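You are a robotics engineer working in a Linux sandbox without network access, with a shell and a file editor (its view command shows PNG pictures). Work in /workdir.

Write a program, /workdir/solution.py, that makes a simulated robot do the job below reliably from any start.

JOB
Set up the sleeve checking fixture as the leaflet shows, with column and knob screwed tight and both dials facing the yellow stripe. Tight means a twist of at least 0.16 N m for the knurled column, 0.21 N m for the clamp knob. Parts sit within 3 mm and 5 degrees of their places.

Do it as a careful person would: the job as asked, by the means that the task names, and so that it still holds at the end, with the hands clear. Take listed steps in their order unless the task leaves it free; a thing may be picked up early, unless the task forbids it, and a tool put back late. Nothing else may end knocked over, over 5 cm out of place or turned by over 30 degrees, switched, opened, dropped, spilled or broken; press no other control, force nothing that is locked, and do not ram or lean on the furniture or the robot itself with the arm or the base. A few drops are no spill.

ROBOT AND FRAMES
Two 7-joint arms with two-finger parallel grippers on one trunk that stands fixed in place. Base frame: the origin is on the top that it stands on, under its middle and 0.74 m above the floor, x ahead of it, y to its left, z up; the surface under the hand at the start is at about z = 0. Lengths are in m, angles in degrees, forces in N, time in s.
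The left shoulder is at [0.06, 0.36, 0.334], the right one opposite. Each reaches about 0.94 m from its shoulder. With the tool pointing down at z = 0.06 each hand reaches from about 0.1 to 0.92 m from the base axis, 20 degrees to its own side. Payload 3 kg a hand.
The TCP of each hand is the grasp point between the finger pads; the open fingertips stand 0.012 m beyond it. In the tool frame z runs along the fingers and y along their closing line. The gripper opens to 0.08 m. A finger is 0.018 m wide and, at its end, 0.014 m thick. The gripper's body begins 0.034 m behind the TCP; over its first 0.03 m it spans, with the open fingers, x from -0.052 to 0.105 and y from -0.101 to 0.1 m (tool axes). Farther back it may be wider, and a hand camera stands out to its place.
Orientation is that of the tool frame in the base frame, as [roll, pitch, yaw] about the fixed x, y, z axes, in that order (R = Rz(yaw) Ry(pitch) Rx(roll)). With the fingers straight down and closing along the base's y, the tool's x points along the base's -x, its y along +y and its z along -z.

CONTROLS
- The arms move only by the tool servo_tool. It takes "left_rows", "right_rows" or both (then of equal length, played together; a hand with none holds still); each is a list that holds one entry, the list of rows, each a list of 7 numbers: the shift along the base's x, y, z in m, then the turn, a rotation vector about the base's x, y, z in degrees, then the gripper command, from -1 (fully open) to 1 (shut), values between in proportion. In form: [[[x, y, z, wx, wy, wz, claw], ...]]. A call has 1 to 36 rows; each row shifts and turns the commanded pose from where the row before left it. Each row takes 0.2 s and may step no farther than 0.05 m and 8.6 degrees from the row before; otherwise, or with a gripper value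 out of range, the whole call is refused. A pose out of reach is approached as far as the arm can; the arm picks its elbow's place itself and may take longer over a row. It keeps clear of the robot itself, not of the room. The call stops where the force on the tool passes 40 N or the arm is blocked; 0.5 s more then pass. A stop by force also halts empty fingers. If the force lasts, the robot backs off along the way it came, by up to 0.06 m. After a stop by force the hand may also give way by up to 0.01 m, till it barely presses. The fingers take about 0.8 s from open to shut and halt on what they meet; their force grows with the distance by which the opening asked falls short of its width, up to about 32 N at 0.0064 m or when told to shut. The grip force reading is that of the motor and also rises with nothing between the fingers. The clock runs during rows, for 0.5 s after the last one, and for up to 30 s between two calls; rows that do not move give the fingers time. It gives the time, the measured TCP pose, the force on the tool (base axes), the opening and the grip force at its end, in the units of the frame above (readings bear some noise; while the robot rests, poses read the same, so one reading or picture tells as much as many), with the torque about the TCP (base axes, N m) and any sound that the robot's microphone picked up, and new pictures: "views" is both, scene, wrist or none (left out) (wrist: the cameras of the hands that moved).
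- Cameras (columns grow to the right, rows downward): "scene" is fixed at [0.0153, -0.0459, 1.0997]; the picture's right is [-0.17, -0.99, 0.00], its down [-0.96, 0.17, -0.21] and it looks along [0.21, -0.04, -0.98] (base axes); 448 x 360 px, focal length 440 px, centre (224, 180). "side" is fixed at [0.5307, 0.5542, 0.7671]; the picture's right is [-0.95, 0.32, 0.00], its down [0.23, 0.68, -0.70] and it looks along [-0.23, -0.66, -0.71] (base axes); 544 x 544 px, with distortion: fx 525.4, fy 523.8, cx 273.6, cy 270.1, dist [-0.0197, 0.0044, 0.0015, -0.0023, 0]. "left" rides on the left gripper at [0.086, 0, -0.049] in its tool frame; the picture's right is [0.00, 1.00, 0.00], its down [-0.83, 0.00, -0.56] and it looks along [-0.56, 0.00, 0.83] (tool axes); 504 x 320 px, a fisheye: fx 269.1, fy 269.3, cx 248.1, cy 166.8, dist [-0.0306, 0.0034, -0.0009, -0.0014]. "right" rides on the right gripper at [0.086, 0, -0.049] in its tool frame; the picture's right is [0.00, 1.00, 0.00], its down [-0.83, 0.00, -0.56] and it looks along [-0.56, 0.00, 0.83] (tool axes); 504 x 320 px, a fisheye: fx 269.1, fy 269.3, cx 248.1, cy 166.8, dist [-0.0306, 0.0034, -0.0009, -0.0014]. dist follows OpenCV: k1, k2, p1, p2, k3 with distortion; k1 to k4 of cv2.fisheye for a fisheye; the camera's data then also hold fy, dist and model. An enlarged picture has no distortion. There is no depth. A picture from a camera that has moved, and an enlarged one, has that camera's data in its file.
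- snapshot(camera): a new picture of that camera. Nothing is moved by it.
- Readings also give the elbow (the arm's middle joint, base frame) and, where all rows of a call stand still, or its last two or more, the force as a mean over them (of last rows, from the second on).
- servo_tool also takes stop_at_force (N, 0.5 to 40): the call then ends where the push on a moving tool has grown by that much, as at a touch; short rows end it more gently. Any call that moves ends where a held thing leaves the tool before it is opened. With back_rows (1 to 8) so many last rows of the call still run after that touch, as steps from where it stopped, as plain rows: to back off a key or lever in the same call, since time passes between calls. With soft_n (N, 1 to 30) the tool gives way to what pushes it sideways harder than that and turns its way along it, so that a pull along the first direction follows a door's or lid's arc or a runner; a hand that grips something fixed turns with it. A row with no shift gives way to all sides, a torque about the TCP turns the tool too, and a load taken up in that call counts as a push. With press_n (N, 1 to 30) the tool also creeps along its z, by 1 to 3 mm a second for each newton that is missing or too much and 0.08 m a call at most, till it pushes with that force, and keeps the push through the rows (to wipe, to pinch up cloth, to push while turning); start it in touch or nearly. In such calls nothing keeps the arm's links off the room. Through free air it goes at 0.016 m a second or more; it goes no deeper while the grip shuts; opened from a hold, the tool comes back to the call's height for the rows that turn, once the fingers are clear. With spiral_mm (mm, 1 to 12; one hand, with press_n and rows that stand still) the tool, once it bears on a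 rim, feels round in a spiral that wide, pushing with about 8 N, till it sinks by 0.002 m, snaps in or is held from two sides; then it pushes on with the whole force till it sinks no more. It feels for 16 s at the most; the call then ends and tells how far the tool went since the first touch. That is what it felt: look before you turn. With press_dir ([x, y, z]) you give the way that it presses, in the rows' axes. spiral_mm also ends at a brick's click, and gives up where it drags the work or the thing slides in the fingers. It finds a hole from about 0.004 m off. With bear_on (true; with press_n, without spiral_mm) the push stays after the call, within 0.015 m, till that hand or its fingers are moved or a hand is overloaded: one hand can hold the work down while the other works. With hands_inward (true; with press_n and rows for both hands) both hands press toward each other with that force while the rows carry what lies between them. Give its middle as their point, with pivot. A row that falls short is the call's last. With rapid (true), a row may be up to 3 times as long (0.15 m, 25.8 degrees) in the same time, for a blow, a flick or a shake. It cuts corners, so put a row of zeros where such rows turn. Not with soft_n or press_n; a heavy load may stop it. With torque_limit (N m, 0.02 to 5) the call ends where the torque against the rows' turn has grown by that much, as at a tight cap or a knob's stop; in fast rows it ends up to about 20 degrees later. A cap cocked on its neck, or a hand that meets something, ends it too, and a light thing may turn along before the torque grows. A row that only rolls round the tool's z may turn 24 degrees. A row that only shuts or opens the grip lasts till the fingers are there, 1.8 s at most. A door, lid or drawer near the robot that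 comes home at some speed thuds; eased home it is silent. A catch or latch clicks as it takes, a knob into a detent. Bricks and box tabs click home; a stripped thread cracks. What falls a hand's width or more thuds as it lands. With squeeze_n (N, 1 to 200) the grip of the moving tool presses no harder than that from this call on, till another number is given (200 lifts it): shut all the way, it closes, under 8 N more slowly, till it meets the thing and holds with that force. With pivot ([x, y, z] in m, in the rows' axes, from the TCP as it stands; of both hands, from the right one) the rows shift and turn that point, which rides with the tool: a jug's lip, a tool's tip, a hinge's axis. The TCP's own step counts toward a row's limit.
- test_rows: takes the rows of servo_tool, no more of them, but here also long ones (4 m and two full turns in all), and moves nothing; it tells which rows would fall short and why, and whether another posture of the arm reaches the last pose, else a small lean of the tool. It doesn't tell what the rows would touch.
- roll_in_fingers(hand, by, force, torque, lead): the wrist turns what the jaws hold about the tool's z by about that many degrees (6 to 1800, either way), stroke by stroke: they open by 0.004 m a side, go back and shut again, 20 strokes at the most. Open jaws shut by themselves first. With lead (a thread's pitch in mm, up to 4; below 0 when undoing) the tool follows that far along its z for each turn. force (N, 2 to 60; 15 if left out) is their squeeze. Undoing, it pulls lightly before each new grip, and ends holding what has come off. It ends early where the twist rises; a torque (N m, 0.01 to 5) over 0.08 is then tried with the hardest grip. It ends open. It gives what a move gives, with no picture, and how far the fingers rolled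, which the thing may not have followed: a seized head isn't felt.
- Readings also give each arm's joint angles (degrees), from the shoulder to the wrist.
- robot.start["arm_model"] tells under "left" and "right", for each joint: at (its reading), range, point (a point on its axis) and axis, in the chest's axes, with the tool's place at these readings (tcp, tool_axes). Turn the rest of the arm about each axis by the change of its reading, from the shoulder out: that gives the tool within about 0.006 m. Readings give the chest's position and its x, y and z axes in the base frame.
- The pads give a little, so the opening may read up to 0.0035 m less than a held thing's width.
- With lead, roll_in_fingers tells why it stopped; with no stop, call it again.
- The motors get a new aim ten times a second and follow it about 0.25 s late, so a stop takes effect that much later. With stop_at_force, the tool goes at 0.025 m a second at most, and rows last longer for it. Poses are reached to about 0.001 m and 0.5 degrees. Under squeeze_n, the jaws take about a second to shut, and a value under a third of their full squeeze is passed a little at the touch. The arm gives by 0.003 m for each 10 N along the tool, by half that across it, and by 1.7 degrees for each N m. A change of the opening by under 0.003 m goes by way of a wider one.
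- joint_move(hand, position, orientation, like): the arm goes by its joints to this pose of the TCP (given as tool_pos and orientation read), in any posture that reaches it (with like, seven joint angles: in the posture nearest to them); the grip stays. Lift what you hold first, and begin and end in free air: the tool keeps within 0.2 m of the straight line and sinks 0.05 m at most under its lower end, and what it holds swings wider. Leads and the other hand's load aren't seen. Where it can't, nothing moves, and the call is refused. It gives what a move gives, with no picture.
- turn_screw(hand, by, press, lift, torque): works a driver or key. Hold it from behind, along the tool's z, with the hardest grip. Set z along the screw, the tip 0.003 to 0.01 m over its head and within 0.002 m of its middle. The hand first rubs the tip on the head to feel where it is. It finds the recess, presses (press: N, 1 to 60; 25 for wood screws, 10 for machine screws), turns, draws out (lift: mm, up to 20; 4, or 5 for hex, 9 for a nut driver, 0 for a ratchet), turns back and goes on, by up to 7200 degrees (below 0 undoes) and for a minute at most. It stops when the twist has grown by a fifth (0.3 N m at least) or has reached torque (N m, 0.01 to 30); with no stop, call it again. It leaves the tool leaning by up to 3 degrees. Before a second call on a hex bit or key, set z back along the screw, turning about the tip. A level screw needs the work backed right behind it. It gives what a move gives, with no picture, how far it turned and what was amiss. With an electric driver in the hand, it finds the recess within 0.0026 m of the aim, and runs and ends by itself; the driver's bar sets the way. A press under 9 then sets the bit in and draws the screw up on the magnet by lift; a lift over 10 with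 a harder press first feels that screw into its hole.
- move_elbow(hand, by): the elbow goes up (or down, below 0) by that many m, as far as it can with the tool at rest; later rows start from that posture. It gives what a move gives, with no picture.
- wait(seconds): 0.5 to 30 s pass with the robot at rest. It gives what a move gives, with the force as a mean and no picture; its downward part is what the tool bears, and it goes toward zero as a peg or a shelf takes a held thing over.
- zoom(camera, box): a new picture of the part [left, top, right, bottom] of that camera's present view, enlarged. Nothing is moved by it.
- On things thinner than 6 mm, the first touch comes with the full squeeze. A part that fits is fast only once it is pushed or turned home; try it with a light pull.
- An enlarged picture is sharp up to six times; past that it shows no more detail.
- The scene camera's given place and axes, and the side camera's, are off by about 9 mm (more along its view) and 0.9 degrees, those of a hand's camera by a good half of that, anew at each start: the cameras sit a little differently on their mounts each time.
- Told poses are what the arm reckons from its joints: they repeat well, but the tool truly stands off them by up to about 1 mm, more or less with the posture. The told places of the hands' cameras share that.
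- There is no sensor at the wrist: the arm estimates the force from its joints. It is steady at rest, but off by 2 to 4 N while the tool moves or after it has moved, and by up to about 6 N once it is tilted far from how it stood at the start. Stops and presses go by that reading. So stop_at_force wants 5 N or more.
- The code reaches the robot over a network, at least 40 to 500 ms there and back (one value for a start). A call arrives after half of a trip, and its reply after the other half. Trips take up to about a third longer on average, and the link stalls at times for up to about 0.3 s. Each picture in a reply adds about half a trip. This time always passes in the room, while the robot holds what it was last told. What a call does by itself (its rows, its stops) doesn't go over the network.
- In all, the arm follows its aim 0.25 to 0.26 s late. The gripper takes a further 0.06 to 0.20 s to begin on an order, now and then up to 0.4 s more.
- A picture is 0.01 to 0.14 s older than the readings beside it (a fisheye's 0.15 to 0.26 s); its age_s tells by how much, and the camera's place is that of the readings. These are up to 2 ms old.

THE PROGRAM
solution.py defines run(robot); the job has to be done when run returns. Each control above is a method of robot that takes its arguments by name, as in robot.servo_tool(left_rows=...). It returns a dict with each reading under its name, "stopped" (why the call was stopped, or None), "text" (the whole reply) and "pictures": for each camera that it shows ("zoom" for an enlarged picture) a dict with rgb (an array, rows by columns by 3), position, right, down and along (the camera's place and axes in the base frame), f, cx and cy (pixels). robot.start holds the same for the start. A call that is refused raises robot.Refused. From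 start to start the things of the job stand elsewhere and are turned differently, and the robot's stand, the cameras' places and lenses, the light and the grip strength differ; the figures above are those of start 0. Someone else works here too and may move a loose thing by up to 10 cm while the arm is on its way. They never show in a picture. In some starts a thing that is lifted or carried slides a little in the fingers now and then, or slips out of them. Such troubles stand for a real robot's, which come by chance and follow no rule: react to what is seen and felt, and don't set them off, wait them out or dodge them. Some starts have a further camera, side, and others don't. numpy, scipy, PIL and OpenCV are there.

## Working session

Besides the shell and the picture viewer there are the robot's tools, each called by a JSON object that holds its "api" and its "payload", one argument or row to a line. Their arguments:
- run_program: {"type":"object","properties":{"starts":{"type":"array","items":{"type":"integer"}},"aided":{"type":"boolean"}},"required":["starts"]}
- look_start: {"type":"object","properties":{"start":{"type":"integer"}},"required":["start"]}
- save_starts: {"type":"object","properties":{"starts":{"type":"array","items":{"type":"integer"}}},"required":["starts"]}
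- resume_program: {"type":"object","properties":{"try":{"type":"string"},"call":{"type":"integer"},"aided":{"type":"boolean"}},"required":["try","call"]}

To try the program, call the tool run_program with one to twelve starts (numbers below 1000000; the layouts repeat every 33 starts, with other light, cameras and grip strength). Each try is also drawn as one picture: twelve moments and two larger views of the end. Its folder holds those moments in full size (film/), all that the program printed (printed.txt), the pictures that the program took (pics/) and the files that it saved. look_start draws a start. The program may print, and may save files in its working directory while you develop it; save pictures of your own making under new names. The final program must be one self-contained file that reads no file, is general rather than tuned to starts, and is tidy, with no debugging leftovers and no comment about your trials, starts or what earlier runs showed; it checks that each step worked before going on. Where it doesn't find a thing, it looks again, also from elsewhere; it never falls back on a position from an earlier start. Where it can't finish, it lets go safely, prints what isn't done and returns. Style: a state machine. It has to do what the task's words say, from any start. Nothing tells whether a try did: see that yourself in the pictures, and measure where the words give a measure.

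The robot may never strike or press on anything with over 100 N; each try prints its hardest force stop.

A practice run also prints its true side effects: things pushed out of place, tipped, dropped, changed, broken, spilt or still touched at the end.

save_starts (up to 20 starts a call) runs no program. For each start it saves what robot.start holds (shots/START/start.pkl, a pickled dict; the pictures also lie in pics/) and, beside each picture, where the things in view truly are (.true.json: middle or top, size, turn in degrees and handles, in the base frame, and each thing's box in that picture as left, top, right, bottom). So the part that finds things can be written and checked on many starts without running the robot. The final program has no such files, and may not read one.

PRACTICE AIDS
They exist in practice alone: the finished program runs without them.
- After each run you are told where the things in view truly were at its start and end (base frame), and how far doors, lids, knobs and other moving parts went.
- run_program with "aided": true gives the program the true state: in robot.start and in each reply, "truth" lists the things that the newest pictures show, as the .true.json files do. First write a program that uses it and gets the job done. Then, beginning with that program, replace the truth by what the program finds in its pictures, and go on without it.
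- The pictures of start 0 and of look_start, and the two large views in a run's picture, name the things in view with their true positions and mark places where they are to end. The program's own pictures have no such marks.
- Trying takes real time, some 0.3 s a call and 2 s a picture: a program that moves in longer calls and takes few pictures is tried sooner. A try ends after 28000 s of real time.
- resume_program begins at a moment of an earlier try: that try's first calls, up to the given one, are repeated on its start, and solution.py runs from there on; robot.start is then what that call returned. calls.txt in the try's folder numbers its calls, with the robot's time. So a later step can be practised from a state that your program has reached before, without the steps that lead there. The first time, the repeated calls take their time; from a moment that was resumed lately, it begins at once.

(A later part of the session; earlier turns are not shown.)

```bash
cd /workdir && cat src/a_head.py src/b_shapes.py src/bb_parts.py
```

```text
"""Sets up the sleeve checking fixture with a two-armed robot."""
import itertools
from dataclasses import dataclass, field
from functools import cached_property

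import cv2
import numpy as np
from scipy.optimize import least_squares
from scipy.spatial.transform import Rotation

MM = 0.001
X, Y, Z = np.eye(3)


# ---------------------------------------------------------------- poses

def unit(v):
    v = np.asarray(v, float)
    return v / (np.linalg.norm(v, axis=-1, keepdims=True) + 1e-12)


def turn(axis, degrees):
    return Rotation.from_rotvec(unit(axis) * np.radians(degrees)).as_matrix()


def pose(position=(0, 0, 0), rotation=None):
    T = np.eye(4)
    T[:3, 3] = position
    if rotation is not None:
        T[:3, :3] = rotation
    return T


def inverse(T):
    return pose(-T[:3, :3].T @ T[:3, 3], T[:3, :3].T)


def apply(T, points):
    return np.asarray(points) @ T[:3, :3].T + T[:3, 3]


def apply_all(poses, vectors, shift=True):
    return vectors @ poses[:, :3, :3].transpose(0, 2, 1) + (poses[:, None, :3, 3] if shift else 0)


def shifted(T, by):
    return pose(T[:3, 3] + by, T[:3, :3])


def axes(z, x):
    """The rotation with this z axis whose x axis is nearest to x."""
    z = unit(z)
    y = unit(np.cross(z, x))
    return np.column_stack([np.cross(y, z), y, z])


def aligning(a, b):
    """The smallest rotation that takes direction a to direction b."""
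    return turn(np.cross(a, b) + 1e-12 * Y, angle(a, b))


def angle(a, b):
    return float(np.degrees(np.arccos(np.clip(unit(a) @ unit(b), -1, 1))))


def heading(degrees):
    return np.array([np.cos(np.radians(degrees)), np.sin(np.radians(degrees)), 0.0])


def rotation_vector(R):
    return Rotation.from_matrix(R).as_rotvec()


def nudge(step):
    """The pose of a small step: three shifts, then a rotation vector."""
    return pose(step[:3], Rotation.from_rotvec(step[3:]).as_matrix())


def distance(a, b):
    return float(np.linalg.norm(np.asarray(a) - np.asarray(b)))


# ---------------------------------------------------------------- shapes

@dataclass
class Solid:
    """A box, or a cylinder about its z axis; half holds its half sizes."""
    pose: np.ndarray
    half: np.ndarray
    round: bool = False

    def moved(self, T):
        return Solid(T @ self.pose, self.half, self.round)

    def local(self, points):
        return (points - self.pose[:3, 3]) @ self.pose[:3, :3]

    def gap(self, points):
        """Signed distance of the points from the surface."""
        p = np.abs(self.local(points))
        if self.round:
            over = np.stack([np.hypot(p[..., 0], p[..., 1]) - self.half[0], p[..., 2] - self.half[2]], axis=-1)
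        else:
            over = p - self.half
        return np.linalg.norm(np.maximum(over, 0), axis=-1) + np.minimum(over.max(axis=-1), 0)

    def hides(self, points, eye, slack=0.3 * MM):
        """Whether the solid stands between each point and the eye."""
        p = self.local(points)
        d = self.local(eye) - p + 1e-12
        half = self.half - slack
        a, b = (-half - p) / d, (half - p) / d
        enter, leave = np.minimum(a, b), np.maximum(a, b)
        if self.round:
            dd = d[..., 0] ** 2 + d[..., 1] ** 2
            middle = -(p[..., 0] * d[..., 0] + p[..., 1] * d[..., 1]) / dd
            square = middle ** 2 - (p[..., 0] ** 2 + p[..., 1] ** 2 - half[0] ** 2) / dd
            chord = np.where(square > 0, np.sqrt(np.abs(square)), -1)
            enter[..., :2], leave[..., :2] = (middle - chord)[..., None], (middle + chord)[..., None]
        first, last = enter.max(axis=-1), leave.min(axis=-1)
        return (first < last) & (first < 1) & (last > 0)

    def skin(self, spacing):
        """Points spread over the surface."""
        ticks = [np.linspace(-h, h, int(np.ceil(2 * h / spacing)) + 1) for h in self.half]
        if self.round:
            points = []
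            for r in ticks[0][ticks[0] >= -1e-9]:
                around = np.linspace(0, 2 * np.pi, int(2 * np.pi * r / spacing) + 6, endpoint=False)
                for z in (ticks[2] if r > self.half[0] - 1e-9 else ticks[2][[0, -1]]):
                    points.append(np.column_stack([r * np.cos(around), r * np.sin(around), 0 * around + z]))
            return apply(self.pose, np.vstack(points))
        grid = np.stack(np.meshgrid(*ticks), axis=-1).reshape(-1, 3)
        return apply(self.pose, grid[(np.abs(grid) > self.half - 1e-9).any(axis=1)])


def box(xs, ys, zs):
    """The box between these limits in mm."""
    limits = np.sort(np.array([xs, ys, zs], float), axis=1) * MM
    return Solid(pose(limits.mean(axis=1)), (limits[:, 1] - limits[:, 0]) / 2)


def cylinder(radius, zs, at=(0, 0)):
    """The upright cylinder of these measures in mm."""
    solid = box((at[0] - radius, at[0] + radius), (at[1] - radius, at[1] + radius), zs)
    solid.round = True
    return solid


def rod(start, end, radius):
    """The cylinder round a line, reaching a little beyond its ends."""
    half = distance(start, end) / 2 + 0.7 * radius
    return Solid(pose((start + end) / 2, aligning(Z, end - start)), np.array([radius, radius, half]), True)


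def clearance(solids, points, radii=0.0, reach=0.05):
    """The least gap, up to reach, between the solids and balls; the last axis but one counts the balls."""
    gaps = np.full(points.shape[:-1], reach)
    flat = points.reshape(-1, 3)
    low, high = flat.min(axis=0), flat.max(axis=0)
    for solid in solids:
        extent = np.abs(solid.pose[:3, :3]) @ solid.half + reach + np.max(radii)
        if (solid.pose[:3, 3] + extent > low).all() and (solid.pose[:3, 3] - extent < high).all():
            gaps = np.minimum(gaps, solid.gap(points) - radii)
    return gaps.min(axis=-1)


class Shape:
    """What a thing looks like and the room it takes up; built from measures in mm.

    An edge sample is a point, its direction, the normals of the two faces that meet there and
    the weight it has when both faces are seen. A patch is a point on a face with its colour.
    """

    def __init__(self, spacing=2.0):
        self.spacing = spacing
        self.solids, self.edge_list, self.patch_list = [], [], []

    def add_edges(self, frame, points, directions, one, other, weight):
        points = np.asarray(points, float)
        vectors = [np.broadcast_to(v, points.shape) @ frame[:3, :3].T for v in (directions, one, other)]
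        self.edge_list.append(np.column_stack([apply(frame, points * MM), *vectors, np.full(len(points), weight)]))

    def add_patches(self, frame, points, normals, colour):
        if colour:
            normals = np.broadcast_to(normals, np.shape(points)) @ frame[:3, :3].T
            self.patch_list.append((apply(frame, np.asarray(points) * MM), normals, colour))

    def spokes(self, radius):
        around = np.linspace(0, 2 * np.pi, max(12, int(2 * np.pi * radius / self.spacing)), endpoint=False)
        return np.column_stack([np.cos(around), np.sin(around), 0 * around])

    def circle(self, radius, centre, weight=1.0, normal=Z):
        """A circle drawn on, or a hole in, a level face."""
        out = self.spokes(radius)
        self.add_edges(np.eye(4), out * radius + centre, np.cross(Z, out), normal, normal, weight)
        return self

    def line(self, start, end, one=Z, other=Z, weight=1.0):
        count = max(2, int(distance(start, end) / self.spacing))
        points = np.linspace(start, end, count + 2)[1:-1]
        self.add_edges(np.eye(4), points, unit(np.subtract(end, start)), one, other, weight)
        return self

    def outline(self, corners, normal=Z, weight=1.0):
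        """A polygon drawn on a face."""
        for start, end in zip(corners, corners[1:] + corners[:1]):
            self.line(start, end, normal, normal, weight)
        return self

    def block(self, xs, ys, zs, colour=None, crease=0.5):
        self.solids.append(box(xs, ys, zs))
        limits = np.array([xs, ys, zs], float)
        for along in range(3):
            a, b = (along + 1) % 3, (along + 2) % 3
            for i, j in itertools.product((0, 1), repeat=2):
                ends = limits.T.copy()
                ends[:, a], ends[:, b] = limits[a, i], limits[b, j]
                self.line(*ends, np.eye(3)[a] * (2 * i - 1), np.eye(3)[b] * (2 * j - 1), crease)
        grid = np.meshgrid(np.linspace(*xs, 14)[1:-1], np.linspace(*ys, 8)[1:-1])
        for level, normal in zip(zs, (-Z, Z)):
            self.add_patches(np.eye(4), np.column_stack([grid[0].ravel(), grid[1].ravel(), np.full(72, level)]),
                             normal, colour)
        return self

    def lathe(self, profile, solids, frame=np.eye(4), crease=0.5):
        """A turned body. The profile goes (radius, height, colour from here on) outward, up and inward."""
        self.solids += [cylinder(r, (low, high)).moved(frame) for r, low, high in solids]
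        corners = np.array([corner[:2] for corner in profile], float)
        steps = np.diff(corners, axis=0)
        normals = unit(np.column_stack([steps[:, 1], -steps[:, 0]]))
        for k, (radius, height) in enumerate(corners):
            if radius > 0:
                out = self.spokes(radius)
                one, other = (normals[np.clip(i, 0, len(normals) - 1)] for i in (k - 1, k))
                self.add_edges(frame, out * radius + Z * height, np.cross(Z, out), out * one[0] + Z * one[1],
                               out * other[0] + Z * other[1], crease)
        for corner, step, normal, entry in zip(corners, steps, normals, profile):
            count = int(np.linalg.norm(step) / self.spacing)
            for radius, height in corner + step * ((np.arange(count) + 0.5) / max(count, 1))[:, None]:
                out = self.spokes(radius / 2)
                self.add_patches(frame, out * radius + Z * height, out * normal[0] + Z * normal[1],
                                 entry[2] if len(entry) > 2 else None)
                if normal[0] > 0.99:
                    out = np.array([heading(a) for a in range(0, 360, 10)])
                    self.add_edges(frame, out * radius + Z * height, Z, out @ turn(Z, 5), out @ turn(Z, -5), 0)
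        return self

    def done(self):
        random = np.random.default_rng(0)
        edges = random.permutation(np.vstack(self.edge_list))
        self.points, self.directions, self.one, self.other = np.split(edges[:, :12], 4, axis=1)
        self.crease = edges[:, 12]
        self.patches = {}
        for colour in {entry[2] for entry in self.patch_list}:
            chosen = [entry for entry in self.patch_list if entry[2] == colour]
            points, normals = (np.vstack([entry[k] for entry in chosen]) for k in (0, 1))
            some = random.random(len(points)) < 120 / sum(len(entry[0]) for entry in self.patch_list)
            self.patches[colour] = points[some], normals[some]
        self.middle = (self.points.min(axis=0) + self.points.max(axis=0)) / 2
        self.radius = np.linalg.norm(self.points - self.middle, axis=1).max()
        self.skin = np.vstack([solid.skin(max(4 * MM, self.radius / 12)) for solid in self.solids])
        return self

    def placed(self, T):
        return [solid.moved(T) for solid in self.solids]


    def hides_own(self, points, eye):
        hidden = np.zeros(points.shape[:-1], bool)
        for solid in self.solids:
            hidden |= solid.hides(points, eye) & (solid.gap(points) > -0.8 * MM)
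        return hidden


# ---------------------------------------------------------------- the things of the job, in mm

BASE_TOP = 22
BASE_HOLES = {"rest": [(-28, 0), (14, 24.25), (14, -24.25)], "centre": (0, 0), "pillar": (0, -76), "stud": (0, 76)}
BUSH_SPACING = 26.5
DIAL_CENTRE = 64
LEAFLET_SLOPE = pose((-96 * MM, 0, 3 * MM), turn(Y, -60))


def rectangle(xs, ys, z):
    return [(xs[0], ys[0], z), (xs[1], ys[0], z), (xs[1], ys[1], z), (xs[0], ys[1], z)]


def base_shape():
    """The stripe is on the -x side."""
    shape = Shape().block((-57.7, 50.3), (-105, 105), (0, BASE_TOP), crease=0.1)
    shape.solids += [box((-57.7, 50.3), (-128, 128), (0, 6)), cylinder(5, (0, 36), BASE_HOLES["stud"])]
    shape.solids += [cylinder(5, (0, 11), (x, y)) for x in (-42, 34) for y in (-118, 118)]
    for hole in (*BASE_HOLES["rest"], BASE_HOLES["centre"], BASE_HOLES["pillar"]):
        shape.circle(7.4, (*hole, BASE_TOP))
    return shape.outline(rectangle((-53.7, -42.3), (-60.3, 60.3), BASE_TOP)).done()


def pin_block_shape():
    shape = Shape(3).block((-92, 92), (-95, 95), (0, 18), crease=0.2)
    for x, y, ring, hole in ((5, 50, 13, 5.7), (5, -50, 22, 5.7), (68, 40, 13, 7.3), (68, -40, 13, 7.3),
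                             (-55, 62, 10, 5.7), (-55, 0, 10, 5.7), (-55, -62, 10, 5.7)):
        shape.circle(ring, (x, y, 18)).circle(hole, (x, y, 18))
    return shape.done()


def parts_board_shape():
    shape = Shape(3).block((-122, 122), (-120, 120), (0, 8), crease=0.2).block((71, 103), (-75, 75), (8, 48))
    for y in (75, -45):
        shape.block((-112, -72), (y - 5, y + 5), (8, 18))
    for x, y, z, radius in ((3, 0, 8, 31), (-2, 85, 8, 16), (10, -85.5, 8, 20), (-44, -85.5, 8, 16),
                            (87, 42, 48, 4.5), (87, -42, 48, 4.5)):
        shape.circle(radius, (x, y, z))
    return shape.done()


def leaflet_shape():
    """A sheet that leans away from the robot, with its grid of panels."""
    sheet = Shape(5).outline(rectangle((0, 297), (-210, 210), 0)).outline(rectangle((7.5, 269), (-200, 200), 0))
    for x in (95, 183):
        sheet.line((x, -200, 0), (x, 200, 0))
    for y in (-120.5, -40, 40, 120.5):
        sheet.line((95, y, 0), (269, y, 0))
    shape = Shape()
    for edges in sheet.edge_list:
        shape.add_edges(LEAFLET_SLOPE, edges[:, :3] / MM, edges[:, 3:6], Z, Z, 1.0)
    shape.solids = [box((0, 299), (-210, 210), (-150, 0)).moved(LEAFLET_SLOPE), box((-97, 97), (-210, 210), (0, 4))]
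    return shape.done()


def bridge_shape():
    shape = Shape().block((-14, 14), (-92, 92), (0, 12), "blue", crease=0.3)
    for y, radius in ((76, 5.5), (BUSH_SPACING, 7.1)):
        for side, (z, normal) in itertools.product((-1, 1), ((0, -Z), (12, Z))):
            shape.circle(radius, (0, side * y, z), normal=normal)
    return shape.done()


def dial_shape():
    """The stem runs up the z axis from the tip, and the face looks along -x."""
    shape = Shape(1.5).lathe([(1, 0), (2, 1), (2, 13), (4, 14), (4, 37), (6.5, 37), (6.5, 43)],
                             [(2, 0, 13), (4, 13, 37), (6.5, 37, 44)])
    shape.lathe([(3.5, 85), (3.5, 91.5), (0, 92)], [(3.5, 84, 92)])
    return shape.lathe([(0, -9, "grey"), (19, -9), (20.5, -7.5), (20.5, 3), (22, 3, "dark"), (22, 9, "dark"),
                        (19.3, 9, "pale"), (0, 9)], [(20.5, -9, 3), (22, 3, 9)],
                       pose(Z * DIAL_CENTRE * MM, turn(Y, -90))).done()


def turned(profile, solids, spacing=1.5):
    return Shape(spacing).lathe(profile, solids).done()


SHAPES = {
    "base": base_shape(), "pin block": pin_block_shape(), "parts board": parts_board_shape(),
    "leaflet": leaflet_shape(), "bridge": bridge_shape(), "dial": dial_shape(),
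    "button": turned([(0, 0), (3.8, 0), (5, 1.2), (5, 13), (7, 13, "brass"), (7, 23.2), (6.2, 24, "brass"), (0, 24)],
                     [(5, 0, 13), (7, 13, 24)], 1.0),
    "spigot": turned([(0, 0), (3.8, 0), (5, 1.2), (5, 12, "orange"), (18.6, 12, "orange"), (18.6, 32),
                      (16.6, 34, "orange"), (0, 34)], [(5, 0, 12), (18.6, 12, 34)]),
    "column": turned([(5, 0, "dark"), (13, 0, "dark"), (13, 60, "dark"), (5, 60), (5, 88), (4, 89, "grey"), (0, 89)],
                     [(13, 0, 60), (5, 60, 89)]),
    "pillar": turned([(0, 0), (5, 0), (5, 12), (10, 12), (10, 72, "grey"), (4.9, 72), (4.9, 86), (3, 88, "grey"),
                      (0, 88)], [(5, 0, 12), (10, 12, 72), (4.9, 72, 88)]),
    "sleeve": turned([(19, 0), (28, 0), (28, 19, "green"), (28, 24), (28, 30, "grey"), (25, 30), (25, 24, "grey"),
                      (19.2, 18.3), (19, 0)], [(28, 0, 30)]),
    "washer": turned([(5.3, 0), (13, 0), (13, 7.4), (12.4, 8, "grey"), (5.6, 8), (5.3, 0)], [(13, 0, 8)], 1.2),
    "knob": turned([(5, 0, "red"), (16.4, 0, "red"), (16.4, 16.5), (14, 19, "red"), (0, 19)], [(16.4, 0, 19)]),
    "bush": turned([(4.3, 0, "brass"), (6.8, 0, "brass"), (6.8, 11, "brass"), (10, 11, "brass"), (10, 19.4),
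                    (9.4, 20, "brass"), (5.2, 20), (4.3, 19), (4.3, 0)], [(6.8, 0, 11), (10, 11, 20)], 1.0),
}
```

```bash
cd /workdir && cat src/c_arm.py src/d_vision.py
```

```text
# ---------------------------------------------------------------- arm kinematics

EASY_POSTURE = np.radians([0, -10, 0, 120, 0, 50, -30])
JOINT_MARGIN = np.radians(5)
FULL_OPENING = 80 * MM
TOOL_DOWN = np.diag([-1.0, 1.0, -1.0])
PALM = [box((-23, 23), (-101, 101), (-100, -34)), box((-32, 32), (-70, 70), (-100, -42)),
        box((-54, -30), (-18, 18), (-84, -47)), box((30, 96), (-8, 8), (-95, -62)),
        box((76, 117), (-15, 15), (-91, -50))]
WRIST_BALLS = MM * np.array([(0, 0, -135, 55), (0, 0, -200, 58), (0, 0, -245, 52)])
HAND_BALLS = MM * np.array([(0, 0, -5, 22), (0, 42, -8, 26), (0, -42, -8, 26), (0, 0, -68, 50), (0, 66, -66, 46),
                            (0, -66, -66, 46), (52, 0, -76, 24), (96, 0, -70, 26)])


def fingers(opening):
    inner = opening / 2 / MM
    return [box((-half, half), side * np.array([inner + near, inner + far]), zs) for side in (-1, 1)
            for half, near, far, zs in ((9, 0, 14.5, (-6, 12)), (10.5, 2, 20, (-20, -6)), (10.5, 2, 26, (-36, -20)))]


class Arm:
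    """Forward and inverse kinematics, for many postures at once."""

    def __init__(self, model, chest):
        self.at = np.radians(model["at"])
        self.low, self.high = np.radians(model["range"]).T
        self.points = np.array(model["point"]) + chest
        self.axes = unit(model["axis"])
        tool_axes = np.array(model["tool_axes"])
        self.tool = pose(np.array(model["tcp"]) + chest, axes(tool_axes[2], tool_axes[0]))
        self.cross = np.array([np.cross(np.eye(3), a) for a in self.axes])

    def chain(self, q):
        """Joint points, joint axes and tool pose of postures q (n by 7)."""
        n = len(q)
        R, p = np.tile(np.eye(3), (n, 1, 1)), np.zeros((n, 3))
        points, directions = np.empty((n, 7, 3)), np.empty((n, 7, 3))
        for j in range(7):
            points[:, j] = R @ self.points[j] + p
            directions[:, j] = R @ self.axes[j]
            a, K = (q[:, j] - self.at[j])[:, None, None], self.cross[j]
            R = R @ (np.eye(3) + np.sin(a) * K + (1 - np.cos(a)) * (K @ K))
            p = points[:, j] - R @ self.points[j]
        T = np.tile(np.eye(4), (n, 1, 1))
        T[:, :3, :3] = R @ self.tool[:3, :3]
        T[:, :3, 3] = R @ self.tool[:3, 3] + p
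        return points, directions, T

    def solve(self, goals, q, rounds=40, ease=0.15):
        """Postures near q that reach the goal poses, and which of them do."""
        q = np.array(q, float)
        low, high = self.low + JOINT_MARGIN, self.high - JOINT_MARGIN
        for k in range(rounds + 1):
            points, directions, T = self.chain(q)
            spin = rotation_vector(goals[:, :3, :3] @ T[:, :3, :3].transpose(0, 2, 1))
            error = np.hstack([goals[:, :3, 3] - T[:, :3, 3], 0.25 * spin])
            if k == rounds:
                return q, np.linalg.norm(error, axis=1) < 1 * MM
            J = np.concatenate([np.cross(directions, T[:, None, :3, 3] - points), 0.25 * directions], axis=2)
            free = np.where((q <= low) | (q >= high), 0.05, 1.0) if k % 4 else np.ones_like(q)
            drift = -free * self.strain_slope(q) * (ease if k < rounds - 6 else 0)
            rest = error - np.einsum("nji,nj->ni", J, drift)
            A = np.einsum("nji,nj,njk->nik", J, free, J) + 2e-4 * np.eye(6)
            step = drift + free * np.einsum("nji,ni->nj", J, np.linalg.solve(A, rest[..., None])[..., 0])
            step *= np.minimum(1, 0.4 / (np.abs(step).max(axis=1, keepdims=True) + 1e-9))
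            q = np.clip(q + step, low, high)

    def strain(self, q):
        """How awkward postures are: elbow off to the side, joints near their ends."""
        near = np.maximum(0, 1 - np.minimum(q - self.low, self.high - q) / 0.5)
        return 0.5 * q[:, 2] ** 2 + 0.25 * q[:, 4] ** 2 + 2 * (near ** 2).sum(axis=1)

    def strain_slope(self, q):
        slope = 8 * (np.maximum(0, 1 - (self.high - q) / 0.5) - np.maximum(0, 1 - (q - self.low) / 0.5))
        return np.clip(slope + q * [0, 0, 1, 0, 0.5, 0, 0], -2, 2)

    def seeds(self, goals):
        """Starting postures for each goal: facing it, the last joint either way round."""
        away = goals[:, :2, 3] - self.points[0, :2]
        q = np.tile(EASY_POSTURE, (len(goals), 1))
        q[:, 0] = np.clip(np.arctan2(away[:, 1], away[:, 0]) * self.axes[0, 2], -2.5, 2.5)
        result = []
        for roll, wrist in ((-2.6, 0), (-0.8, 0), (1.0, 0), (-1.8, 1.3), (0.3, 1.3), (-1.8, -1.3), (0.3, -1.3)):
            q[:, 6], q[:, 4] = roll, wrist
            result.append(q.copy())
        return np.stack(result, axis=1)

    def postures(self, goals):
        """For each goal pose, several postures and their strain (infinite where it is missed)."""
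        seeds = self.seeds(goals)
        n, k = seeds.shape[:2]
        q, reached = self.solve(np.repeat(goals, k, axis=0), seeds.reshape(-1, 7))
        return q.reshape(n, k, 7), np.where(reached, self.strain(q), np.inf).reshape(n, k)


    def balls(self, q, carried=np.zeros((0, 4))):
        """Centres and radii of balls that cover the arm from the elbow on, and those that the tool carries."""
        points, directions, T = self.chain(q)
        elbow, wrist, bulge = points[:, 3], points[:, 4], 0.07 * directions[:, 5]
        links = [points[:, 2], elbow, (2 * elbow + wrist) / 3, (elbow + 2 * wrist) / 3, wrist, wrist + bulge,
                 wrist - bulge]
        on_tool = np.vstack([WRIST_BALLS, carried])
        return (np.concatenate([np.stack(links, axis=1), apply_all(T, on_tool[:, :3])], axis=1),
                np.r_[0.1, 0.11, 0.1, 0.1, 0.065, 0.06, 0.06, on_tool[:, 3]])

    def links(self, q):
        points, directions, T = (value[0] for value in self.chain(q[None]))
        return [rod(points[1], points[2], 0.085), rod(points[2], points[3], 0.1), rod(points[3], points[4], 0.085),
                rod(points[4] - 0.06 * directions[5], points[4] + 0.06 * directions[5], 0.06),
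                rod(apply(T, -0.14 * Z), apply(T, -0.23 * Z), 0.055)]

    def stand(self):
        """The foot, column and shoulder."""
        x, y, z = self.points[0] / MM
        return [cylinder(76, (0, 140), (x, y)), box((x - 160, x - 20), (y - 96, y + 96), (0, 110)),
                cylinder(66, (140, z), (x, y)), cylinder(125, (z - 110, z + 70), (x, y))]


# ---------------------------------------------------------------- pictures

DIRECTIONS = 8
WOOD, PALE, DARK, BRASS, ORANGE, RED, BLUE, GREEN, GLARE = range(9)
COLOURS = {"wood": [WOOD], "pale": [PALE], "dark": [DARK], "grey": [PALE, DARK], "brass": [BRASS],
           "orange": [ORANGE], "red": [RED], "blue": [BLUE], "green": [GREEN]}


def camera_pose(data):
    return pose(data["position"], axes(data["along"], data["right"]))


def tints(rgb):
    """Red over green, green over blue, and brightness, as logarithms."""
    r, g, b = cv2.split(np.log(cv2.GaussianBlur(rgb.astype(np.float32), (0, 0), 1.2) + 8))
    return cv2.merge([r - g, g - b, (r + g + b) / 3])


@dataclass
class Calibration:
    """How a camera truly sits on its mount, how far its arm stands off its readings, and how wood looks to it."""
    mount_fix: np.ndarray = field(default_factory=lambda: np.eye(4))
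    offset: np.ndarray = field(default_factory=lambda: np.zeros(3))
    wood: np.ndarray = field(default_factory=lambda: np.array([0.28, 0.35, 4.7]))

    def learn_wood(self, pictures):
        samples = np.vstack([tints(picture.rgb)[::8, ::8].reshape(-1, 3) for picture in pictures])
        for window in (0.16, 0.1, 0.07):
            like_wood = samples[(np.abs(samples - self.wood)[:, :2] < window).all(axis=1)]
            if len(like_wood) > 500:
                self.wood = np.median(like_wood, axis=0)


class Picture:
    """An enlarged picture of a hand camera. Its blockers are the parts of the robot at that moment."""

    def __init__(self, data, calibration, blockers=()):
        self.rgb = np.asarray(data["rgb"])
        self.f, self.centre = data["f"], np.array([data["cx"], data["cy"]]) - 0.5
        self.size = np.array(self.rgb.shape[1::-1])
        self.told, self.calibration, self.blockers = camera_pose(data), calibration, list(blockers)
        self.find_edges()

    @property
    def camera(self):
        return shifted(self.told @ self.calibration.mount_fix, self.calibration.offset)

    @property
    def eye(self):
        return self.camera[:3, 3]

    @cached_property
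    def colours(self):
        """The colour class of each pixel, judged against the wood."""
        u, v, light = cv2.split(tints(self.rgb) - self.calibration.wood.astype(np.float32))
        rules = [((u < -0.5) & (v < -0.55), BLUE), ((u > 0.28) & (v < 0.2), RED), ((u < -0.33) & (v > -0.17), GREEN),
                 ((v > 0.16) & (u - 0.2 * v > 0.11), ORANGE), (v - np.maximum(u, -0.1) > 0.15, BRASS),
                 (self.rgb.max(axis=2) > 250, GLARE), (u + v > -0.24, WOOD), (light < -0.25, DARK)]
        return np.select(*zip(*rules), PALE).astype(np.uint8)

    def project(self, points):
        """Pixels and depths of points."""
        camera = self.camera
        p = (points - camera[:3, 3]) @ camera[:3, :3]
        depth = np.maximum(p[..., 2], 1e-3)
        return self.f * p[..., :2] / depth[..., None] + self.centre, depth

    def inside(self, pixels, border=3):
        return ((pixels >= border) & (pixels <= self.size - 1 - border)).all(axis=-1)

    def index(self, pixels):
        at = np.clip(np.rint(pixels), 0, self.size - 1).astype(int)
        return at[..., 1], at[..., 0]

    def on_level(self, pixels, height):
        """Where the rays through these pixels meet a level plane."""
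        flat = (np.asarray(pixels, float) - self.centre) / self.f
        rays = np.concatenate([flat, np.ones_like(flat[..., :1])], axis=-1) @ self.camera[:3, :3].T
        return self.eye + rays * ((height - self.eye[2]) / np.minimum(rays[..., 2:], -0.05))

    def shows(self, points, blockers=()):
        """Which points lie in the picture with nothing in front of them."""
        shown = self.inside(self.project(points)[0])
        if shown.any():
            near = points[shown]
            centre = near.mean(axis=0)
            radius = np.linalg.norm(near - centre, axis=1).max()
            hidden = np.zeros(len(near), bool)
            for solid in in_the_way([*self.blockers, *blockers], centre, radius, self.eye):
                hidden |= solid.hides(near, self.eye) & (solid.gap(near) > 0)
            shown[shown] = ~hidden
        return shown

    def find_edges(self):
        """Finds thin edges and tables, for each pixel and direction, the nearest of them."""
        r, g, b = cv2.split(cv2.GaussianBlur(self.rgb.astype(np.float32), (0, 0), 1.1))
        channels = cv2.merge([(r + g + b) / 3, 1.3 * (r - g), g - b])
        light = cv2.GaussianBlur(channels[..., 0], (0, 0), 7) + 25
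        dx, dy = (cv2.Sobel(channels, cv2.CV_32F, i, 1 - i, scale=1 / 8) for i in (1, 0))
        xx, yy, xy = (dx * dx).sum(axis=2), (dy * dy).sum(axis=2), (dx * dy).sum(axis=2)
        across = 0.5 * np.arctan2(2 * xy, xx - yy)
        strength = np.sqrt((xx + yy + np.hypot(xx - yy, 2 * xy)) / 2) / light
        cols, rows = np.meshgrid(*(np.arange(n, dtype=np.float32) for n in self.size))
        c, s = np.cos(across), np.sin(across)
        before, after = (cv2.remap(strength, cols + k * c, rows + k * s, cv2.INTER_LINEAR) for k in (-1, 1))
        ridge = (strength >= before) & (strength > after) & (strength > max(0.009, 3.2 * np.median(strength)))
        _, labels, stats, _ = cv2.connectedComponentsWithStats(ridge.astype(np.uint8))
        ridge &= stats[labels, cv2.CC_STAT_AREA] >= 5
        offset = 0.5 * (before - after)[ridge] / (before + after - 2 * strength)[ridge]
        self.edge_normals = np.column_stack([c[ridge], s[ridge]])
        self.edges = np.column_stack([cols[ridge], rows[ridge]]) + offset[:, None] * self.edge_normals
        self.edge_table = np.vstack([[-1e4, -1e4], self.edges])
        self.nearest = np.zeros((DIRECTIONS, *ridge.shape), np.uint16)
        for k in range(DIRECTIONS):
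            alike = ridge & (np.cos(2 * (across - k * np.pi / DIRECTIONS)) > 0.68)
            if alike.any():
                _, labels = cv2.distanceTransformWithLabels((~alike).astype(np.uint8), cv2.DIST_L2, 3,
                                                            labelType=cv2.DIST_LABEL_PIXEL)
                self.nearest[k] = np.r_[0, np.flatnonzero(alike[ridge]) + 1][labels]

    def match(self, points, directions):
        """For model edges, in m: how far the nearest like edge is, its offset across, and that offset's direction."""
        R = self.camera[:3, :3]
        pixels, depth = self.project(points)
        flat = (pixels - self.centre) / self.f
        d = directions @ R
        normal = unit((d[..., :2] - flat * d[..., 2:])[..., ::-1] * [-1, 1])
        k = np.rint(np.arctan2(normal[..., 1], normal[..., 0]) * DIRECTIONS / np.pi).astype(int) % DIRECTIONS
        miss = self.edge_table[self.nearest[(k, *self.index(pixels))]] - pixels
        across = (miss * normal).sum(axis=-1)
        away = np.maximum(np.abs(across), np.linalg.norm(miss, axis=-1) - 0.7)
        slope = np.concatenate([normal, -(normal * flat).sum(axis=-1, keepdims=True)], axis=-1)
        return away * depth / self.f, across * depth / self.f, slope @ R.T


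def in_the_way(solids, centre, radius, eye):
    """The solids that may come between the eye and a ball."""
    if not solids:
        return []
    line = np.linspace(centre, eye, 16)
    reach = np.linspace(radius, 0, 16) + distance(centre, eye) / 30
    middles = np.array([solid.pose[:3, 3] for solid in solids])
    sizes = np.linalg.norm([solid.half for solid in solids], axis=1)
    close = (np.linalg.norm(middles[:, None] - line, axis=2) < reach + sizes[:, None]).any(axis=1)
    return [solid for solid, near in zip(solids, close) if near and (solid.gap(line) < reach).any()]


# ---------------------------------------------------------------- fitting shapes to pictures

EDGE_ERROR = 0.14 * MM
VIEW_ERROR = 1.0 * MM
FREE = (20, 20, 8, 30, 30, 30)
LEVEL = (20, 20, 0.02, 0.01, 0.01, 30)


class Fit:
    """Draws many guesses of a shape's pose onto the pictures' edges at once.

    spread tells how far the truth may lie from a guess, in mm and degrees along and about the axes
    of frame. Each picture may be off as a whole by a little; that shift is fitted too.
    """

    def __init__(self, shape, guesses, pictures, blockers=(), spread=FREE, frame=np.eye(3), samples=120):
        self.shape, self.pictures, self.blockers, self.samples = shape, list(pictures), list(blockers), samples
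        self.guesses = np.array(guesses)
        self.poses = self.guesses.copy()
        self.shifts = np.zeros((len(self.poses), len(self.pictures), 3))
        spread = np.r_[np.multiply(spread[:3], MM), np.radians(spread[3:])]
        both = np.kron(np.eye(2), frame)
        self.trust = both @ np.diag(spread ** -2.0) @ both.T

    def middles(self, poses):
        return poses[:, :3, :3] @ self.shape.middle + poses[:, :3, 3]

    def as_seen(self, k):
        poses = self.poses.copy()
        poses[:, :3, 3] += self.shifts[:, k]
        return poses

    def local_eye(self, k):
        return np.einsum("hji,hj->hi", self.poses[:, :3, :3], self.pictures[k].eye - self.poses[:, :3, 3])

    def edges_in(self, k, count):
        """Edge samples that picture k should show of each pose, and their weights; all of them would sum to 1."""
        shape, eye = self.shape, self.local_eye(k)
        one, other = (eye @ n.T > (shape.points * n).sum(axis=1) for n in (shape.one, shape.other))
        weight = np.where(one != other, 1.0, one * shape.crease)
        chosen = np.argsort(weight == 0, axis=1, kind="stable")[:, :min(count, (weight > 0).sum(axis=1).max() + 1)]
        weight, points = np.take_along_axis(weight, chosen, axis=1), shape.points[chosen]
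        weight[shape.hides_own(points, eye[:, None])] = 0
        weight /= weight.sum(axis=1, keepdims=True) + 1e-9
        return points, shape.directions[chosen], weight * self.pictures[k].shows(apply_all(self.as_seen(k), points),
                                                                                 self.blockers)

    def match(self, k, points, directions):
        world = apply_all(self.as_seen(k), points)
        return world, *self.pictures[k].match(world, apply_all(self.poses, directions, False))

    def pixel_size(self, k):
        return np.linalg.norm(self.middles(self.poses) - self.pictures[k].eye, axis=1)[:, None] / self.pictures[k].f

    def refine(self, *reaches):
        """reaches are the distances in mm over which edges pull, stage by stage."""
        for reach in reaches:
            samples = [self.edges_in(k, self.samples) for k in range(len(self.pictures))]
            for _ in range(3):
                self.step(samples, reach * MM)
        return self

    def step(self, samples, reach):
        middles = self.middles(self.poses)
        back = np.hstack([self.middles(self.guesses) - middles,
                          rotation_vector(self.guesses[:, :3, :3] @ self.poses[:, :3, :3].transpose(0, 2, 1))])
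        damping = np.diag(np.r_[np.ones(3), np.full(3, self.shape.radius ** 2)]) * 0.3 / reach ** 2
        A, b = np.tile(self.trust + damping, (len(middles), 1, 1)), back @ self.trust
        eliminated = []
        for k, (points, directions, weight) in enumerate(samples):
            world, away, across, slope = self.match(k, points, directions)
            J = np.concatenate([slope, np.cross(world - middles[:, None], slope)], axis=-1)
            weight = weight / (1 + away ** 2 / (reach ** 2 + self.pixel_size(k) ** 2)) ** 2 / EDGE_ERROR ** 2
            H = (J * weight[..., None]).transpose(0, 2, 1) @ J
            g = np.einsum("hnk,hn->hk", J, weight * across)
            give = np.linalg.inv(H[:, :3, :3] + np.eye(3) / VIEW_ERROR ** 2)
            own = (give @ (g[:, :3] - self.shifts[:, k] / VIEW_ERROR ** 2)[..., None])[..., 0]
            A += H - H[:, :, :3] @ give @ H[:, :3]
            b += g - (H[:, :, :3] @ own[..., None])[..., 0]
            eliminated.append((own, give @ H[:, :3]))
        step = np.linalg.solve(A, b[..., None])
        for k, (own, coupling) in enumerate(eliminated):
            self.shifts[:, k] += own - (coupling @ step)[..., 0]
        self.poses[:, :3, :3] = Rotation.from_rotvec(step[:, 3:, 0]).as_matrix() @ self.poses[:, :3, :3]
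        self.poses[:, :3, 3] = middles + step[:, :3, 0] - self.poses[:, :3, :3] @ self.shape.middle

    def edge_scores(self, slack=2.5 * MM):
        """For each pose: the share of its visible edges that is found, and how many whole views that rests on."""
        found, seen = np.zeros((2, len(self.poses)))
        for k in range(len(self.pictures)):
            points, directions, weight = self.edges_in(k, 2 * self.samples)
            away = self.match(k, points, directions)[1]
            close = np.exp(-0.5 * away ** 2 / (self.pixel_size(k) ** 2 + (0.2 * MM) ** 2))
            found += (weight * close).sum(axis=1) / (1 + (np.linalg.norm(self.shifts[:, k], axis=1) / slack) ** 4)
            seen += weight.sum(axis=1)
        return found / (seen + 0.1), seen

    def colour_scores(self):
        """For each pose: the share of its visible faces that has the right colour."""
        right, seen = np.full((2, len(self.poses)), 1e-3)
        for k, picture in enumerate(self.pictures):
            eye = self.local_eye(k)[:, None]
            for colour, (points, normals) in self.shape.patches.items():
                facing = (unit(eye - points) * normals).sum(axis=-1)
                local = np.broadcast_to(points, (len(eye), *points.shape))
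                world = apply_all(self.as_seen(k), local)
                classes = picture.colours[picture.index(picture.project(world)[0])]
                weight = facing * ((facing > 0.3) & ~self.shape.hides_own(local, eye) & (classes != GLARE)
                                   & picture.shows(world, self.blockers))
                right += (weight * np.isin(classes, COLOURS[colour])).sum(axis=1)
                seen += weight.sum(axis=1)
        return right / seen

    def scores(self, slack=2.5 * MM):
        return self.edge_scores(slack)[0] * np.minimum(1.0, 0.2 + self.colour_scores())

    def keep(self, count, slack=2.5 * MM):
        """Keeps the best poses, best first."""
        self.score = self.scores(slack)
        best = np.argsort(-self.score)[:count]
        self.guesses, self.poses, self.shifts, self.score = (
            values[best] for values in (self.guesses, self.poses, self.shifts, self.score))
        return self
```

```bash
cd /workdir && cat src/f_hand.py src/g_cell.py
```

```text
# ---------------------------------------------------------------- moving a hand

TRAVEL_MARGIN = 0.02
AIM_BELOW_AXIS = 10


class Setback(Exception):
    """A move did not go as planned; the job takes stock and tries again."""


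class Hand:
    """One arm with its gripper and camera."""

    def __init__(self, name, robot, readings):
        self.name, self.robot, self.readings = name, robot, readings
        self.arm = Arm(readings["arm_model"][name], np.array(readings["chest position"]))
        camera = robot.start["pictures"][name]
        self.calibration = Calibration()
        self.mount = inverse(self.tool) @ camera_pose(camera)
        self.lens = camera["f"], np.array([camera["cx"], camera["cy"]]), np.array(camera["rgb"].shape[1::-1])
        self.asked_opening = self.opening
        self.held, self.hold = None, None

    def reading(self, name):
        return self.readings[f"{self.name}_{name}"]

    @property
    def tool(self):
        rotation = Rotation.from_euler("xyz", self.reading("orientation"), degrees=True)
        return pose(self.reading("tool_pos") + self.calibration.offset, rotation.as_matrix())

    @property
    def posture(self):
        return np.radians(self.reading("joint angles"))

    @property
    def opening(self):
        return self.reading("finger_gap")

    def solids(self):
        return self.arm.links(self.posture) + [solid.moved(self.tool) for solid in PALM + fingers(self.opening)]

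    def call(self, control, **arguments):
        reply = getattr(self.robot, control)(**arguments)
        self.readings.update(reply)
        return reply

    def play(self, steps, **options):
        """Plays rows of shifts and turns with the opening last asked for."""
        claw = float(np.clip(1 - 2 * self.asked_opening / FULL_OPENING, -1, 1))
        rows = [[*map(float, step), claw] for step in steps]
        return self.call("servo_tool", **{f"{self.name}_rows": [rows]}, **options)

    def slide(self, goal, stride=0.03, twist=7.0, **options):
        """Moves the tool straight toward a pose; returns why it was stopped, if it was."""
        here = self.tool
        way = np.r_[goal[:3, 3] - here[:3, 3], np.degrees(rotation_vector(goal[:3, :3] @ here[:3, :3].T))]
        count = int(max(np.linalg.norm(way[:3]) / stride, np.linalg.norm(way[3:]) / twist)) + 1
        for done in range(0, count, 36):
            stopped = self.play([way / count] * min(36, count - done), **options)["stopped"]
            if stopped:
                return stopped
        return None

    def at(self, goal, shift=3 * MM, degrees=2.5):
        miss = inverse(goal) @ self.tool
        return np.linalg.norm(miss[:3, 3]) < shift and np.linalg.norm(rotation_vector(miss[:3, :3])) < np.radians(degrees)

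    def set_opening(self, opening, **options):
        self.asked_opening = opening
        self.play([np.zeros(6)], **options)

    def swing(self, q):
        """Goes to a posture by the joints."""
        goal = self.arm.chain(q[None])[2][0]
        orientation = Rotation.from_matrix(goal[:3, :3]).as_euler("xyz", degrees=True)
        try:
            reply = self.call("joint_move", hand=self.name, position=goal[:3, 3].tolist(),
                              orientation=orientation.tolist(), like=np.degrees(q).tolist())
        except self.robot.Refused as refusal:
            raise Setback(f"the {self.name} arm finds no way: {refusal}") from None
        if reply["stopped"] or not self.at(goal, 10 * MM, 5):
            raise Setback(f"the {self.name} arm did not arrive: {reply['stopped']}")

    def carried_balls(self):
        if self.held is None:
            return HAND_BALLS
        shape = self.held.shape
        return np.vstack([HAND_BALLS, np.r_[apply(self.hold, shape.middle), shape.radius]])

    def room(self, q, solids):
        """The least gap between the solids and the arm, for each of these postures."""
        return clearance(solids, *self.arm.balls(q, self.carried_balls()))

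    def route(self, goal, solids):
        """Postures to go through on a free way to the goal posture, or None."""
        start = self.posture
        along = np.linspace(0, 1, 17)[:, None]
        tight = np.minimum(self.room(np.array([start, goal]), solids) - 5 * MM, TRAVEL_MARGIN)

        def free(one, other, at_one, at_other):
            need = np.interp(along[:, 0], [0, 0.3, 0.7, 1], [at_one, TRAVEL_MARGIN, TRAVEL_MARGIN, at_other])
            return (self.room(one + along * (other - one), solids) > need).all()

        if free(start, goal, *tight):
            return [goal]
        random = np.random.default_rng(0)
        vias = start + random.uniform(0, 1, (300, 1)) * (goal - start)
        vias += random.normal(size=(300, 7)) * random.uniform(0.1, 0.8, (300, 1))
        vias = np.clip(vias, self.arm.low + JOINT_MARGIN, self.arm.high - JOINT_MARGIN)
        vias = vias[self.room(vias, solids) > TRAVEL_MARGIN]
        for via in sorted(vias, key=lambda q: distance(start, q) + distance(q, goal)):
            if free(start, via, tight[0], TRAVEL_MARGIN) and free(via, goal, TRAVEL_MARGIN, tight[1]):
                return [via, goal]
        return None

    def follow(self, route):
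        """Goes through the postures in legs so short that the tool keeps near a straight line."""
        along = np.linspace(0, 1, 9)[:, None]
        ahead = list(route)
        while ahead:
            start = self.posture
            path = self.arm.chain(start + along * (ahead[0] - start))[2][:, :3, 3]
            off_line = np.linalg.norm(path - (path[0] + along * (path[-1] - path[0])), axis=1).max()
            if off_line > 0.12 or path[:, 2].min() < path[[0, -1], 2].min() - 0.03:
                ahead.insert(0, (start + ahead[0]) / 2)
            else:
                self.swing(ahead.pop(0))

    def viewing_pose(self, target, span, yaw, elevation):
        """The tool pose from which the camera sees the target at this distance, heading and angle of dip."""
        ray = self.mount[:3, :3] @ turn(X, -AIM_BELOW_AXIS) @ Z
        rotation = turn(Z, yaw) @ turn(Y, elevation - 90 + angle(ray, Z)) @ TOOL_DOWN
        return pose(target - rotation @ (span * ray + self.mount[:3, 3]), rotation)

    def picture(self, target, radius, blockers):
        """An enlarged picture of a ball round the target, once the arm has come to rest."""
        self.call("wait", seconds=0.5)
        f, centre, size = self.lens
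        p = apply(inverse(self.tool @ self.mount @ self.calibration.mount_fix), target)
        half = np.clip(f * np.arctan(radius / np.linalg.norm(p)), 42, size.min() / 2)
        middle = np.clip(centre + f * np.radians(angle(p, Z)) * unit(p[:2]), half, size - half)
        reply = self.robot.zoom(camera=self.name, box=np.rint([*middle - half, *middle + half]).astype(int).tolist())
        return Picture(reply["pictures"]["zoom"], self.calibration, blockers)


# ---------------------------------------------------------------- the work cell

TABLE = box((-300, 1200), (-1000, 1000), (-100, 0))
CAMERA_POLE = [cylinder(55, (0, 110), (-10, 0)), box((-70, 60), (-35, 35), (60, 110)), cylinder(30, (0, 1100), (-15, 0))]
CLUTTER = box((-300, 1200), (-1000, 1000), (-100, 105))
UNEXPLORED = [box((440, 1200), (-1000, 1000), (0, 270)), box((660, 1200), (-1000, 1000), (0, 1200))]


@dataclass(eq=False)
class Thing:
    kind: str
    pose: np.ndarray
    fitted: bool = False

    @property
    def shape(self):
        return SHAPES[self.kind]

    @property
    def middle(self):
        return apply(self.pose, self.shape.middle)

    def solids(self):
        return self.shape.placed(self.pose)


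class Cell:
    """Both arms and all that is known of the table. One arm works while the other is parked."""

    def __init__(self, robot):
        readings = dict(robot.start)
        self.hands = [Hand(name, robot, readings) for name in ("left", "right")]
        self.things = []
        self.fixed = [TABLE, *CAMERA_POLE, *(solid for hand in self.hands for solid in hand.arm.stand())]
        self.parking = {hand: self.parking_posture(hand) for hand in self.hands}

    @staticmethod
    def parking_posture(hand):
        foot = hand.arm.points[0] * [1, 1, 0]
        outward = 25 * np.sign(foot[1])
        q, strain = hand.arm.postures(pose(foot + 0.33 * heading(outward) + 0.45 * Z, turn(Z, outward) @ TOOL_DOWN)[None])
        return q[0, strain.argmin()]

    def other(self, hand):
        return self.hands[hand is self.hands[0]]

    def of_kind(self, *kinds):
        return [thing for thing in self.things if thing.kind in kinds]

    def solids(self, but=()):
        """The things on the table and the robot's fixed parts."""
        held = [hand.held for hand in self.hands]
        return self.fixed + [solid for thing in self.things if thing not in but and thing not in held
                             for solid in thing.solids()]

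    def bounds(self):
        """The room behind the leaflet is out of bounds."""
        for leaflet in self.of_kind("leaflet"):
            return [box(((leaflet.middle[0] + 0.11) / MM, 1200), (-1000, 1000), (0, 1200))]
        return UNEXPLORED

    def obstacles(self, hand, but=()):
        """All that this hand must keep off once the other one is parked."""
        other = self.other(hand)
        parked = self.parking[other]
        tool = other.arm.chain(parked[None])[2][0]
        return (self.solids(but) + self.bounds() + other.arm.links(parked)
                + [solid.moved(tool) for solid in PALM + fingers(FULL_OPENING)])

    def is_parked(self, hand):
        return np.abs(hand.posture - self.parking[hand]).max() < 0.2

    def park(self, hand):
        if not self.is_parked(hand):
            self.go(hand, self.parking[hand], self.solids() + self.bounds() + self.other(hand).solids())

    def travel(self, hand, q):
        self.park(self.other(hand))
        self.go(hand, q, self.obstacles(hand))

    @staticmethod
    def go(hand, q, obstacles):
        route = hand.route(q, obstacles + [CLUTTER])
        if route is None:
            raise Setback(f"no free way for the {hand.name} arm")
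        hand.follow(route)

    def picture(self, hand, target, radius):
        return hand.picture(target, radius, [solid for each in self.hands for solid in each.solids()])

    def viewpoints(self, hand, target, span, elevations, apart_from, subject):
        """Postures from which this hand sees the target, each with its cost."""
        choices = list(itertools.product(range(0, 360, 30), elevations))
        tools = np.array([hand.viewing_pose(target, span, yaw, elevation) for yaw, elevation in choices])
        eyes = (tools @ hand.mount)[:, :3, 3]
        costs = np.array([2.5 * elevations.index(elevation) for _, elevation in choices])
        for picture in apart_from:
            costs += [0.3 * max(0.0, 40 - angle(eye - target, picture.eye - target)) for eye in eyes]
        obstacles = self.obstacles(hand, but=[subject])
        spots = target + 0.012 * np.array([X, Y, -X, -Y]) + 0.004 * Z
        for solid in obstacles:
            costs += 3 * (solid.hides(spots, eyes[:, None]) & (solid.gap(spots) > 0)).sum(axis=1)
        q, strain = hand.arm.postures(tools)
        costs = costs[:, None] + strain + 0.6 * np.abs(q - hand.posture).max(axis=2) + 1.5 * self.is_parked(hand)
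        q, costs = q.reshape(-1, 7), costs.ravel()
        costs[hand.room(q, obstacles + [CLUTTER]) < TRAVEL_MARGIN] = np.inf
        best = costs.reshape(strain.shape).argmin(axis=1) + strain.shape[1] * np.arange(len(tools))
        return [(costs[k], hand, q[k]) for k in best if np.isfinite(costs[k])]

    def look(self, target, radius, span=0.28, elevations=(80, 62), apart_from=(), subject=None, hands=None):
        """A picture of the target from the best free viewpoint; the first elevations are preferred."""
        hands = hands or [hand for hand in self.hands if distance(target, hand.arm.points[0]) < 1.0]
        views = []
        for extra in (0, 1, 2):
            views += [(cost + 2 * extra, hand, q) for each in hands for cost, hand, q in
                      self.viewpoints(each, target, span + 0.08 * extra, elevations, apart_from, subject)]
            views.sort(key=lambda view: view[0])
            if views and views[0][0] < 6 + 2 * extra:
                break
        for _, hand, q in views[:6]:
            try:
                self.travel(hand, q)
            except Setback:
                continue
            return self.picture(hand, target, radius)
        return None

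    def rise(self):
        """Takes both hands straight up, clear of the table, and parks them."""
        for hand in self.hands:
            hand.slide(shifted(hand.tool, Z * max(0.0, 0.36 - hand.tool[2, 3])))
        for hand in sorted(self.hands, key=lambda each: distance(each.posture, self.parking[each])):
            self.park(hand)
```

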